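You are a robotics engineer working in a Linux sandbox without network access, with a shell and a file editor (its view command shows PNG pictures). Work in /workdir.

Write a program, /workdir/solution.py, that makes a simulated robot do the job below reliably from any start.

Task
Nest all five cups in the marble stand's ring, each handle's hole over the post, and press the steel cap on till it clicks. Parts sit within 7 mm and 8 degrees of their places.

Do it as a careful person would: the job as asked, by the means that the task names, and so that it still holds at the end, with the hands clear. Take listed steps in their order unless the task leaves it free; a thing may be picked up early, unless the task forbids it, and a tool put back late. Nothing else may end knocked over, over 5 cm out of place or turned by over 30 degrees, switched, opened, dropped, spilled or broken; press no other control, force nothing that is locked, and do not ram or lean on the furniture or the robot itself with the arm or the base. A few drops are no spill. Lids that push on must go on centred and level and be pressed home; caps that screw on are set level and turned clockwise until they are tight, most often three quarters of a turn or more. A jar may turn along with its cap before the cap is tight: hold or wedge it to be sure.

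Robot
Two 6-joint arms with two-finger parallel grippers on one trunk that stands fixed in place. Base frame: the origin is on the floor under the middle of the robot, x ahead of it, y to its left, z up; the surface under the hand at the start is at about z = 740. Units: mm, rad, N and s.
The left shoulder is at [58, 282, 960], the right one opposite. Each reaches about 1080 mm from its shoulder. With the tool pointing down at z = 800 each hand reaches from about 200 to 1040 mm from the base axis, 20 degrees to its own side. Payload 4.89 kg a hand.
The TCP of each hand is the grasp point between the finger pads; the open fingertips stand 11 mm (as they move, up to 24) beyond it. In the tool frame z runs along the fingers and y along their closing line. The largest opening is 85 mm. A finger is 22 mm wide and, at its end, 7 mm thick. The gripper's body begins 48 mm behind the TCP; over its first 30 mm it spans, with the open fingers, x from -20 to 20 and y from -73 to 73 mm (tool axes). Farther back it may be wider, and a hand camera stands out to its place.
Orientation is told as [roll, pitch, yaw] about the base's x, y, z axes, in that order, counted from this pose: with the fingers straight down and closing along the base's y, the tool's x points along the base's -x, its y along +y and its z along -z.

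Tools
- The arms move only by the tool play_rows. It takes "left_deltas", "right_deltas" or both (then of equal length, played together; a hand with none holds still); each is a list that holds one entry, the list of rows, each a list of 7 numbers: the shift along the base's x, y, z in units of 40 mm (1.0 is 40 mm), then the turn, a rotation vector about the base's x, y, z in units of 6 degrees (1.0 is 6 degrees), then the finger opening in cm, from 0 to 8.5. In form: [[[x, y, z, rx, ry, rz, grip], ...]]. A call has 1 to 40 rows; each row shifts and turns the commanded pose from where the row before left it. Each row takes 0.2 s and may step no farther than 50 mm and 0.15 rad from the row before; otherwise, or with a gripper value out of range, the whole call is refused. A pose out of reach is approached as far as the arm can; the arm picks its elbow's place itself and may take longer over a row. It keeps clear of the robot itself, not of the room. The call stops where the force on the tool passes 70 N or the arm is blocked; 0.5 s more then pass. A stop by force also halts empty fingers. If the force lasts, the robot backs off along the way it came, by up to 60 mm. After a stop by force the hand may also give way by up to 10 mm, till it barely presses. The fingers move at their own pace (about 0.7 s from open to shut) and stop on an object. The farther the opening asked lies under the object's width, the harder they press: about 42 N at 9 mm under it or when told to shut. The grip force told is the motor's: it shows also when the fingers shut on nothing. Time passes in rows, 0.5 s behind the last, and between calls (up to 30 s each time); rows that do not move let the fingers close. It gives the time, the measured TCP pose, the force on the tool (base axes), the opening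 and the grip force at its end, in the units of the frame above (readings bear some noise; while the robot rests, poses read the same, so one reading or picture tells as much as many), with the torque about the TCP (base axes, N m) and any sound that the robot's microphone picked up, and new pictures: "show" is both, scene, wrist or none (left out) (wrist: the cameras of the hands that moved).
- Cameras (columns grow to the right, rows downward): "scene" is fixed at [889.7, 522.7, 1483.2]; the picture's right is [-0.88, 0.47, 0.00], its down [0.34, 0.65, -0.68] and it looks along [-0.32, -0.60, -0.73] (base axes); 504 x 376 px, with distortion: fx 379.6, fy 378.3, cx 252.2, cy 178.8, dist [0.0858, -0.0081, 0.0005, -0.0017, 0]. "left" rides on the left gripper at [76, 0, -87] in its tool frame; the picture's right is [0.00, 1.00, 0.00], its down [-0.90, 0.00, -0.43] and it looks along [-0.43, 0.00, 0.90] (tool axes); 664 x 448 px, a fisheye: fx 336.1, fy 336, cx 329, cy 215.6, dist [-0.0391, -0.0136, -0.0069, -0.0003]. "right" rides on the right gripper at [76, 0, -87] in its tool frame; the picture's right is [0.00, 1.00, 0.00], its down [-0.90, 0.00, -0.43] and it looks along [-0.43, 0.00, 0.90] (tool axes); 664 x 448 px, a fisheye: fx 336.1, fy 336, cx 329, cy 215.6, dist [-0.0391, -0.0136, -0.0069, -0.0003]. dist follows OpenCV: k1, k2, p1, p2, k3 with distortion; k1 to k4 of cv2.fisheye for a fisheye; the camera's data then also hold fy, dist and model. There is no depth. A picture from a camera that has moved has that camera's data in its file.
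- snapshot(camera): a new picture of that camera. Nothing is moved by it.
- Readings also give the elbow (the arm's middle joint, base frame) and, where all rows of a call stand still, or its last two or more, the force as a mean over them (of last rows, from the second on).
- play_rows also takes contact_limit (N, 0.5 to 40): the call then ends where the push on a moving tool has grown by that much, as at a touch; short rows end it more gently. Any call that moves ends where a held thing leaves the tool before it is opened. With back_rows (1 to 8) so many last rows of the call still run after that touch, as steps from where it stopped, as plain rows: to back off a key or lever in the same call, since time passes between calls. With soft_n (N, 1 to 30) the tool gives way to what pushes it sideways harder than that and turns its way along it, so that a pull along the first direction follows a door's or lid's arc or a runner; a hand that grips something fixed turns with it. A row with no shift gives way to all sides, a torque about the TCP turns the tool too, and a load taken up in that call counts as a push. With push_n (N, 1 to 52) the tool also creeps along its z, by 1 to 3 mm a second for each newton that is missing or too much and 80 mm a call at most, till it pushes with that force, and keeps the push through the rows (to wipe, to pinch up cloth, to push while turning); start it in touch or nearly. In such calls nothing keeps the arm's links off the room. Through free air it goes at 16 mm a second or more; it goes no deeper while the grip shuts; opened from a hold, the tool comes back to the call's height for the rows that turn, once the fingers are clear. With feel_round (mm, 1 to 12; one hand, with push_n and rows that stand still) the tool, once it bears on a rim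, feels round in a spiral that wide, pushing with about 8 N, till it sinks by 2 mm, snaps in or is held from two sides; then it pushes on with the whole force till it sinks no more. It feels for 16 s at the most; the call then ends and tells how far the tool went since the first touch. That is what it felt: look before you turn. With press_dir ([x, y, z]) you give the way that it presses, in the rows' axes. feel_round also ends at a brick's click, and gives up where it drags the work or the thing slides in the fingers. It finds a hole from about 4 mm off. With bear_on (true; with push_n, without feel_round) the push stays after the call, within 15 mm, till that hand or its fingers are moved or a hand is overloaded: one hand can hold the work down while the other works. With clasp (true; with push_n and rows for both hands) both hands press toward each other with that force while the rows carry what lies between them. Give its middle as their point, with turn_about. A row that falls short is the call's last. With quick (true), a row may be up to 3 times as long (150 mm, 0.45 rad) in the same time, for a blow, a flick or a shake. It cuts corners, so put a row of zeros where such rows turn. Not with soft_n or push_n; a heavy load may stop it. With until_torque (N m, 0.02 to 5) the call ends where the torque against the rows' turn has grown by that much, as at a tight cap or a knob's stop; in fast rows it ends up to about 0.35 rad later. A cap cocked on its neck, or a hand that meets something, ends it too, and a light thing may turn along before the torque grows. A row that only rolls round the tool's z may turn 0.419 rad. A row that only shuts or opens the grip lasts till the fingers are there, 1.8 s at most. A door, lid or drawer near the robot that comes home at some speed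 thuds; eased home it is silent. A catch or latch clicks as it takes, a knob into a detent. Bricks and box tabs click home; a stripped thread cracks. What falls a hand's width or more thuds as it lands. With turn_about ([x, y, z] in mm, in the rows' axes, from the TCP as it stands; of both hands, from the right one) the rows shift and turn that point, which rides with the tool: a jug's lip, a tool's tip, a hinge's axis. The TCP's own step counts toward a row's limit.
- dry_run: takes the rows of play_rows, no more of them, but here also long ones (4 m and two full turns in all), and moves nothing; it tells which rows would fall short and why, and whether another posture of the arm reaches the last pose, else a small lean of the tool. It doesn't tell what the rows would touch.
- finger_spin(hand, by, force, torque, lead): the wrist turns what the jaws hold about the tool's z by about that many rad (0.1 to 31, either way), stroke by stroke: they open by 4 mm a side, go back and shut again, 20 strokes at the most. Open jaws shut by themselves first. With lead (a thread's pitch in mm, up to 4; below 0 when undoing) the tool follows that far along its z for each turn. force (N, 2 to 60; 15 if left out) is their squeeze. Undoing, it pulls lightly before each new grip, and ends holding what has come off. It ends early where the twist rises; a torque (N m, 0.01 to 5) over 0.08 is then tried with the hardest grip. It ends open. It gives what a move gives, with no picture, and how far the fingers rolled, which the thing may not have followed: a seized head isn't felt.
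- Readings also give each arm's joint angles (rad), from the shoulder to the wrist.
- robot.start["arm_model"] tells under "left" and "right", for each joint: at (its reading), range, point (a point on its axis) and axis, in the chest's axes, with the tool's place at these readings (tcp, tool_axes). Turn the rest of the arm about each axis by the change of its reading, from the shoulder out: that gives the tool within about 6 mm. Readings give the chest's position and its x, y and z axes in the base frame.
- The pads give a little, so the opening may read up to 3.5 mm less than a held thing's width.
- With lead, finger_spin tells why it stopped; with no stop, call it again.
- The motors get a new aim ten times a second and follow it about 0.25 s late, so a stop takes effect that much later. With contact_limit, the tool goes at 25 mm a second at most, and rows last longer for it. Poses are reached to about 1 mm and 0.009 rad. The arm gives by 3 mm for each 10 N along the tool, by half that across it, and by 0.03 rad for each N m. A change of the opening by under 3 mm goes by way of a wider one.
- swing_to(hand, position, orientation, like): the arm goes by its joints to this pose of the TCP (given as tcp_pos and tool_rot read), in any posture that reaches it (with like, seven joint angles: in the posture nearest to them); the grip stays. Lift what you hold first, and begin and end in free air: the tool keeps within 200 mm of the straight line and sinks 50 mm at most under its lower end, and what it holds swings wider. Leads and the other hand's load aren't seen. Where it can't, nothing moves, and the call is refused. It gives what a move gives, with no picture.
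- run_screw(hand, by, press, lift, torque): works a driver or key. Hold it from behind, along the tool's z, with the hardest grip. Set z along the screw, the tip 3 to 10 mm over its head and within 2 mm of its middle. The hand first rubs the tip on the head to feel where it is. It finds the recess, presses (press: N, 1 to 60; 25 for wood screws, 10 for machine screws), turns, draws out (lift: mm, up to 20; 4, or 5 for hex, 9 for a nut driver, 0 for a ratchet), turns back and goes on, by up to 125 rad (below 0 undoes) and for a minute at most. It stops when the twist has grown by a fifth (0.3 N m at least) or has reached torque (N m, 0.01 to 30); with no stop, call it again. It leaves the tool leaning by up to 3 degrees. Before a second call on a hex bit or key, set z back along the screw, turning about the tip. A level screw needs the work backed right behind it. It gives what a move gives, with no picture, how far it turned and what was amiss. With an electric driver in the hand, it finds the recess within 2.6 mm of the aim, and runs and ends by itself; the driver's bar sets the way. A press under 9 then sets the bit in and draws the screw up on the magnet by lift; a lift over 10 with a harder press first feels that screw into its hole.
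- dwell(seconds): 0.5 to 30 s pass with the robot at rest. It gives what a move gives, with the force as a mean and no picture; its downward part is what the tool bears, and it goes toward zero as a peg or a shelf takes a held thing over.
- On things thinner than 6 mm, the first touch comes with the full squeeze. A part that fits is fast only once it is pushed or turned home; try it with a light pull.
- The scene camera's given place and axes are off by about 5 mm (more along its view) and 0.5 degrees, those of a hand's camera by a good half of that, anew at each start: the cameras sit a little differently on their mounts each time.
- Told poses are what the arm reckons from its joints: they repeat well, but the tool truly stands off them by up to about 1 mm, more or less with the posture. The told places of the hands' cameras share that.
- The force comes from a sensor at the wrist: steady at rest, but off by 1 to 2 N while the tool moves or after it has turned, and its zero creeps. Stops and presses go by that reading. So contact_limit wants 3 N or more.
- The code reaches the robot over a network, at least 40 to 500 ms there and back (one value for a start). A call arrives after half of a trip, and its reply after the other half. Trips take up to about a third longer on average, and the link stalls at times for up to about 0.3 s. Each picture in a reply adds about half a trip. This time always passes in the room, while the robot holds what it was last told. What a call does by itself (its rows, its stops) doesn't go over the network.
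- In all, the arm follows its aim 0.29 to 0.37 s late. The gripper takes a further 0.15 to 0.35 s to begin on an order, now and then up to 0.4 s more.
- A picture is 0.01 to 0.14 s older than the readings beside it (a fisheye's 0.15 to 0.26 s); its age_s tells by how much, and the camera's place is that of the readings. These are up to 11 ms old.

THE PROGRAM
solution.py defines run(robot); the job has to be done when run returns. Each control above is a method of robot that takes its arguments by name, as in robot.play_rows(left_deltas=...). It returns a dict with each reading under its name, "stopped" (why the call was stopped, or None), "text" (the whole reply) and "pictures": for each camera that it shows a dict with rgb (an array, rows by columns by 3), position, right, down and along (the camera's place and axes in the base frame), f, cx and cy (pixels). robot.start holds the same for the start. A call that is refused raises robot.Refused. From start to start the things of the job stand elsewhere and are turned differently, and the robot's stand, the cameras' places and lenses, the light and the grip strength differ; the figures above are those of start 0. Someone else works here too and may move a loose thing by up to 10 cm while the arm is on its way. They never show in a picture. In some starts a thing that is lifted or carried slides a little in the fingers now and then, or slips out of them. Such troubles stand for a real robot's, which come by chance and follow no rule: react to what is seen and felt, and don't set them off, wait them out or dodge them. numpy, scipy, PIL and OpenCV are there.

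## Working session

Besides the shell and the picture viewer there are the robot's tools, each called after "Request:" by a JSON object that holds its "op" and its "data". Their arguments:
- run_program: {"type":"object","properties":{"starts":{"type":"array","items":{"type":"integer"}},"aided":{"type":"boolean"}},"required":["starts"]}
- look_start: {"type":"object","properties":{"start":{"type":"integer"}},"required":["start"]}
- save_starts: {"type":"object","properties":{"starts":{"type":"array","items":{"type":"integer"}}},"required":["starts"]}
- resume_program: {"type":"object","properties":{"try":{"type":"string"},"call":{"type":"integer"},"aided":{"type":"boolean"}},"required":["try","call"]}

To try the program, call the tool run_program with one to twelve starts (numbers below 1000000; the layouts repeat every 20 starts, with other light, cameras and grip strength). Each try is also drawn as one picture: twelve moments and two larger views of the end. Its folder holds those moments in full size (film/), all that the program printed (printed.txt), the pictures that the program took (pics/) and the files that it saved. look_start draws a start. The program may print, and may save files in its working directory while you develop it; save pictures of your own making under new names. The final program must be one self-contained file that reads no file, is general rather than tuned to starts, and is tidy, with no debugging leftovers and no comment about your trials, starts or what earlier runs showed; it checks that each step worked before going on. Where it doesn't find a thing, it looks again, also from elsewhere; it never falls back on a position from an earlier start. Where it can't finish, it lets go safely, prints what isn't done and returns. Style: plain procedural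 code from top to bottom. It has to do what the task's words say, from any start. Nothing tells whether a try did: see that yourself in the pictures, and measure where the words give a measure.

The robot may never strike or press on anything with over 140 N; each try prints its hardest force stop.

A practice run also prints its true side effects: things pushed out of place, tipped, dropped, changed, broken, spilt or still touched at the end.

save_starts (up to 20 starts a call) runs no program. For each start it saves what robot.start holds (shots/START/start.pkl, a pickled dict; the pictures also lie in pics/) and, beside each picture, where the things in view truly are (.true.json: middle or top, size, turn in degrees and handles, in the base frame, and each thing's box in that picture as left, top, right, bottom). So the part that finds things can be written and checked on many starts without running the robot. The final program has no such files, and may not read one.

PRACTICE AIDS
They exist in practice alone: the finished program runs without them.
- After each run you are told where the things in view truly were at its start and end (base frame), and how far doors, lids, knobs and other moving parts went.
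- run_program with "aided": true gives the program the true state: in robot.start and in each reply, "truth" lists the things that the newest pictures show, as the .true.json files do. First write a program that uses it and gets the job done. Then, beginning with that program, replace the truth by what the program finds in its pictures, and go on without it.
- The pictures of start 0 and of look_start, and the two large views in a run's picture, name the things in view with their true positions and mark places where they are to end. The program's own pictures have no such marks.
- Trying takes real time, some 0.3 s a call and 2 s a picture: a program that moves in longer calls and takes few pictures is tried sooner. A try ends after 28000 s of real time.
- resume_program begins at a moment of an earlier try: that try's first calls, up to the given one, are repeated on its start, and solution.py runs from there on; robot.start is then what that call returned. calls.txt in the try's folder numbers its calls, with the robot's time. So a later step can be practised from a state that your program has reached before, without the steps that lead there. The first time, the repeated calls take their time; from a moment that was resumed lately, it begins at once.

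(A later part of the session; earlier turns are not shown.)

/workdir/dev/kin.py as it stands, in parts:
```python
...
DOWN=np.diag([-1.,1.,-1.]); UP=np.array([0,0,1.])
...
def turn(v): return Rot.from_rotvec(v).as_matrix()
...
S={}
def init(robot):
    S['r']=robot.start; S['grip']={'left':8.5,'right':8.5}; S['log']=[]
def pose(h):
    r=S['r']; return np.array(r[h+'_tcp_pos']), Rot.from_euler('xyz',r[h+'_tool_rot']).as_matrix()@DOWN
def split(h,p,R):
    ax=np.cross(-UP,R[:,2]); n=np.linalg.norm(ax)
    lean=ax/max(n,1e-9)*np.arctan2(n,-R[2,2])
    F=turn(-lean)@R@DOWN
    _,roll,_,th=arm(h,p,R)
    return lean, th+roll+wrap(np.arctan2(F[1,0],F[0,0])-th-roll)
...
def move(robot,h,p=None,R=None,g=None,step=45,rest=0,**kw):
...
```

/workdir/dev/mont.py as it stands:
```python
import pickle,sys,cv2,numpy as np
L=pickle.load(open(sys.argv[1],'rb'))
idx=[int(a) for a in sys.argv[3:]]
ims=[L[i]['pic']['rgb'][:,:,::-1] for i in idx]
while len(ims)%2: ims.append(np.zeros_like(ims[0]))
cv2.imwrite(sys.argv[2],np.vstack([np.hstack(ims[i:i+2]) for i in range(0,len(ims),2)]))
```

View /workdir/runs/005_start4/film.png

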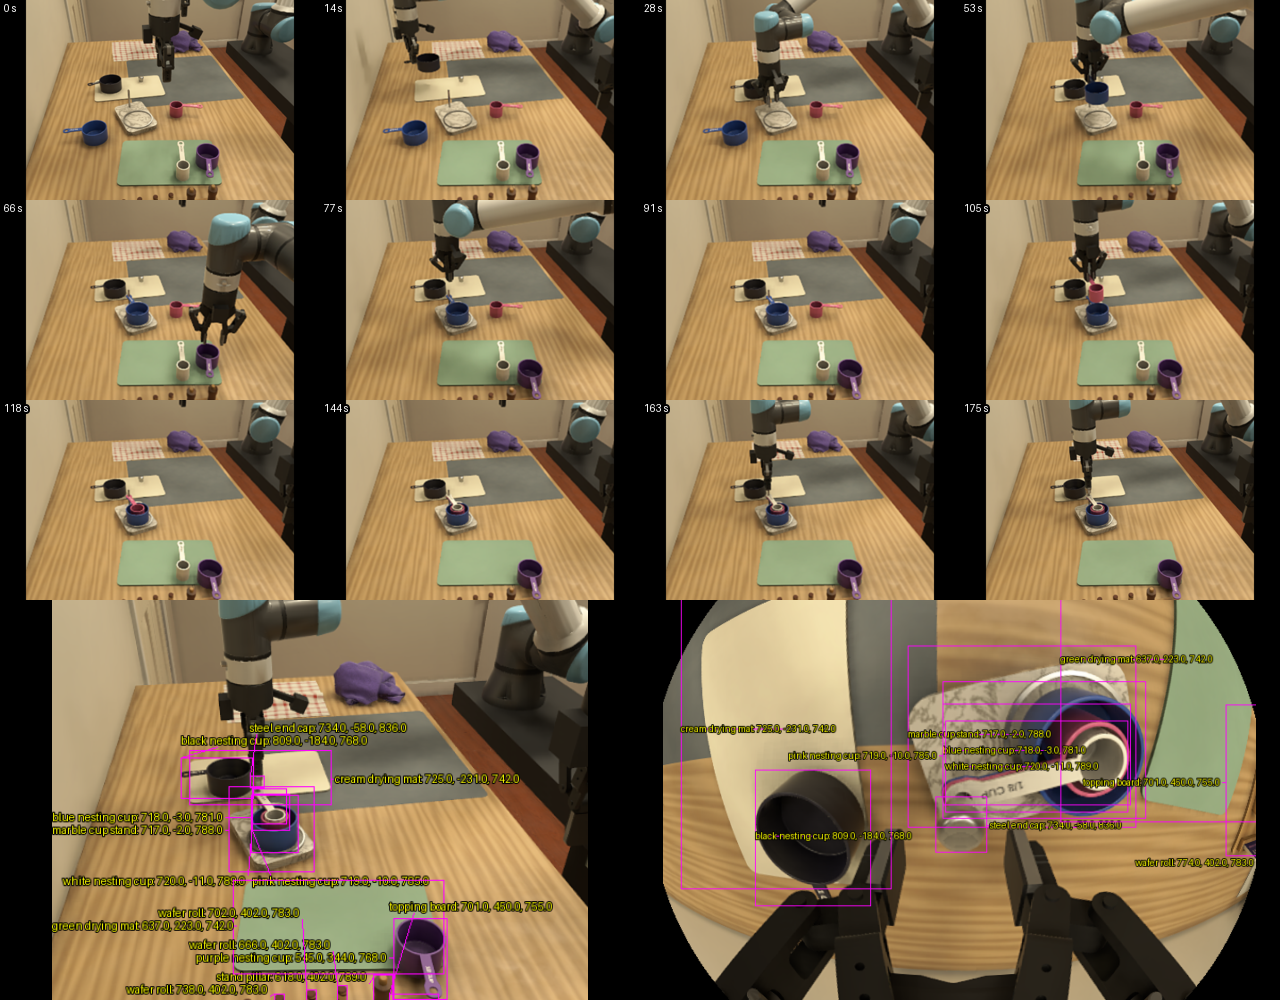

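```bash
cd /workdir; python3 -c "
import pickle
L=pickle.load(open('runs/005_start4/log.pkl','rb'))
for i,l in enumerate(L):
    n=l['name'].split('_')[0].replace('cap','steel')
    print(i,l['name'],l['pose'][0],[(t['centre'],t['yaw'],t['tilt']) for t in l['truth'] if t['name'].startswith(n) and ('cup' in t['name'] or 'cap' in t['name'])])
"; python3 dev/mont.py runs/005_start4/log.pkl pics/a.png 1 2 9 11 15 16 
```

```text
0 black_hover [ 856.8 -211.4  896.1] [([824.0, -222.0, 768.0], 19.0, 0)]
1 black_down [ 856.5 -210.2  806.6] [([824.0, -222.0, 768.0], 19.0, 0)]
2 black_up [ 856.9 -211.1  906.7] [([824.0, -222.0, 868.0], 20.0, 0)]
3 black_over [ 788.8 -121.1  903.1] [([809.0, -184.0, 768.0], 6.0, 0)]
4 black_near [726.5 -33.7 857.2] [([809.0, -184.0, 768.0], 6.0, 0)]
5 black_in [726.3 -35.2 818. ] [([809.0, -184.0, 768.0], 6.0, 0)]
6 black_after [726.1 -35.  897.5] [([809.0, -184.0, 768.0], 6.0, 0)]
7 blue_hover [913.3  82.4 891.4] [([883.0, 81.0, 763.0], 1.0, 0)]
8 blue_down [912.4  82.  801.7] [([883.0, 81.0, 763.0], 1.0, 0)]
9 blue_up [912.8  81.2 901.1] [([883.0, 80.0, 862.0], 1.0, 0)]
10 blue_over [724.5 -33.7 905.1] [([716.0, -5.0, 866.0], -74.0, 1)]
11 blue_near [724.9 -32.7 855.2] [([717.0, -6.0, 814.0], -74.0, 4)]
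12 blue_in [726.  -32.1 825.9] [([718.0, -5.0, 785.0], -74.0, 3)]
13 blue_after [726.2 -32.1 905.9] [([718.0, -5.0, 783.0], -74.0, 2)]
14 purple_hover [540.1 307.2 897.5] [([534.0, 280.0, 768.0], 76.0, 0)]
15 purple_down [540.9 307.1 806.7] [([534.0, 280.0, 768.0], 76.0, 0)]
16 purple_up [540.8 307.2 906. ] [([545.0, 344.0, 768.0], 82.0, 0)]
17 purple_over [727.4 -34.7 907.9] [([545.0, 344.0, 768.0], 82.0, 0)]
18 purple_near [726.1 -34.5 855.3] [([545.0, 344.0, 768.0], 82.0, 0)]
19 purple_in [726.1 -34.4 827.9] [([545.0, 344.0, 768.0], 82.0, 0)]
20 purple_after [726.1 -34.3 908.1] [([545.0, 344.0, 768.0], 82.0, 0)]
21 pink_hover [505.5   9.4 891.3] [([529.0, 3.0, 763.0], 164.0, 0)]
22 pink_down [506.3   9.6 802. ] [([529.0, 3.0, 763.0], 164.0, 0)]
23 pink_up [505.9   9.5 901.3] [([529.0, 2.0, 862.0], 164.0, 0)]
24 pink_over [727.2 -33.2 910.7] [([720.0, -11.0, 870.0], -74.0, 4)]
25 pink_near [726.  -35.  855.7] [([719.0, -14.0, 814.0], -73.0, 6)]
26 pink_in [726.1 -33.8 831.9] [([719.0, -12.0, 790.0], -74.0, 5)]
27 pink_after [726.2 -34.1 912.5] [([720.0, -11.0, 785.0], -74.0, 0)]
28 white_hover [600.3 231.9 896. ] [([604.0, 252.0, 768.0], -99.0, 0)]
29 white_down [600.7 232.  806.3] [([604.0, 252.0, 768.0], -99.0, 0)]
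30 white_up [600.  231.8 906.5] [([603.0, 252.0, 868.0], -99.0, 0)]
31 white_over [726.4 -34.8 913.4] [([721.0, -15.0, 875.0], -75.0, 0)]
32 white_near [725.9 -33.6 856.1] [([720.0, -14.0, 818.0], -74.0, 0)]
33 white_in [726.  -34.1 831. ] [([720.0, -14.0, 792.0], -74.0, 0)]
34 white_after [726.1 -34.1 911.2] [([720.0, -14.0, 789.0], -74.0, 0)]
35 cap_hover [ 667.1 -276.6  847. ] [([667.0, -276.0, 757.0], 163.0, 0)]
36 cap_down [ 667.  -275.5  777.1] [([667.0, -276.0, 757.0], 163.0, 0)]
37 cap_up [ 666.5 -275.6  907.4] [([667.0, -276.0, 887.0], 163.0, 0)]
38 cap_over [733.8 -59.9 886.5] [([734.0, -60.0, 866.0], 163.0, 0)]
39 cap_touch [734.1 -60.2 867.8] [([735.0, -60.0, 847.0], 163.0, 0)]
40 cap_after [733.9 -60.6 879.7] [([734.0, -58.0, 836.0], 165.0, 0)]
```

View /workdir/pics/a.png

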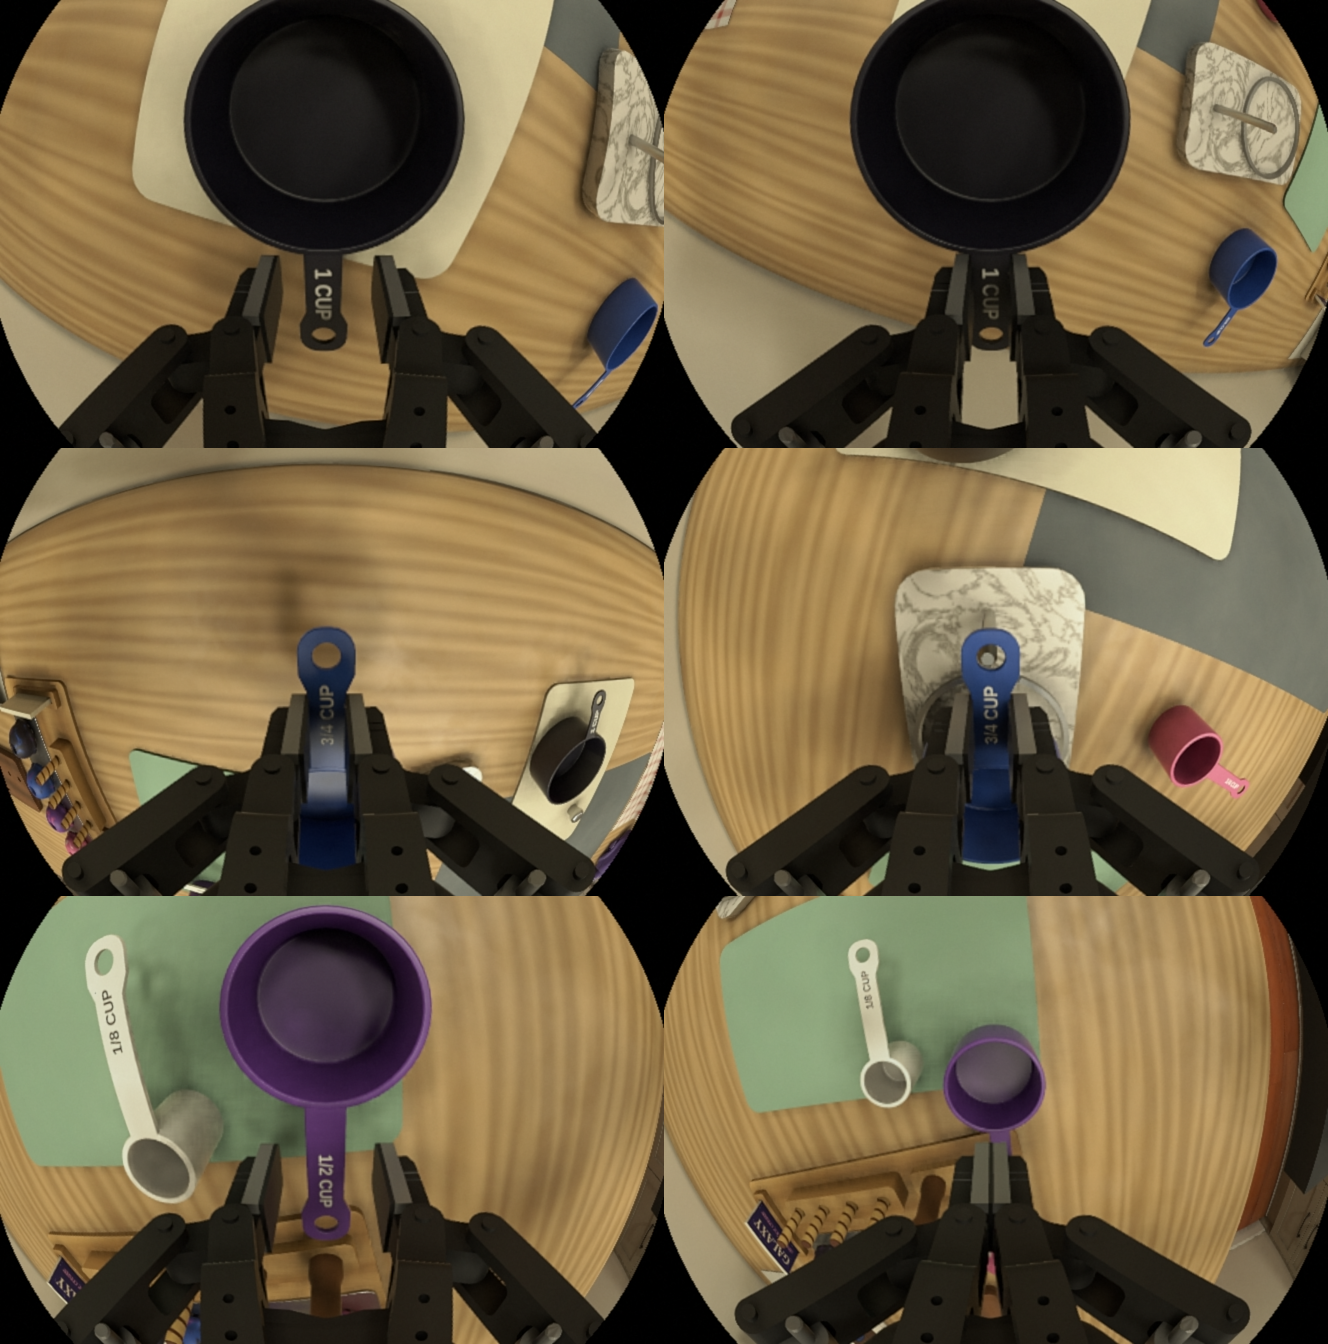

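```bash
cd /workdir; cat dev/kin.py > solution.py; cat >> solution.py <<'E'
RAD=dict(black=45.5,blue=40,purple=33,pink=24.5,white=18)
def run(robot):
    init(robot)
    T={t['name'].split()[0]:t for t in robot.start['truth']}
    park={'left':[450,450,1050],'right':[450,-450,1050]}
    for h in park: move(robot,h,park[h])
    def tr(nm):
        return [(t['centre'],t['yaw'],t['tilt']) for t in S['r']['truth'] if t['name'].startswith(nm) and 'cup' in t['name']]
    last=None
    for nm,h in [('black','right'),('blue','left'),('pink','left'),('white','left')]:
        t=T[nm]; a=np.radians(t['yaw']); ex=np.array([np.cos(a),np.sin(a),0])
        o=np.array(t['centre'])-ex*(96-RAD[nm])/2; o[2]=t['foot_top_z'][1]
        G=o+ex*59.5-UP*1.5
        R=turn(UP*(a+(np.pi if nm=='pink' else 0)))@DOWN
        if nm=='blue': R=turn([0,-.15,0])@R
        if last and last!=h: move(robot,last,park[last],DOWN)
        last=h
        p=G-17*R[:,2]
        move(robot,h,p+UP*90,R,g=3.6,show='wrist')
        move(robot,h,p,R,rest=1)
        move(robot,h,g=0,rest=3); print(nm,S['r'][h+'_gripper_width'],S['r'][h+'_gripper_force'],tr(nm))
        for d,yw in [([0,0,30],0),([0,0,30],0),([0,0,100],0),([0,0,100],0),([-100,0,100],.6),([-100,-100,100],-.6),([0,0,100],0),([0,0,1],0)]:
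            r=move(robot,h,p+d,turn(UP*yw)@R,rest=1)
            print('   ',d,r['time'],r[h+'_gripper_width'],r[h+'_gripper_force'],r[h+'_ft_force'],tr(nm),[l for l in r['text'].split('\n') if 'heard' in l])
            if r['stopped']: break
        move(robot,h,g=3.6,rest=3)
        move(robot,h,pose(h)[0]+UP*80)
E
```

```text
(no output)
```

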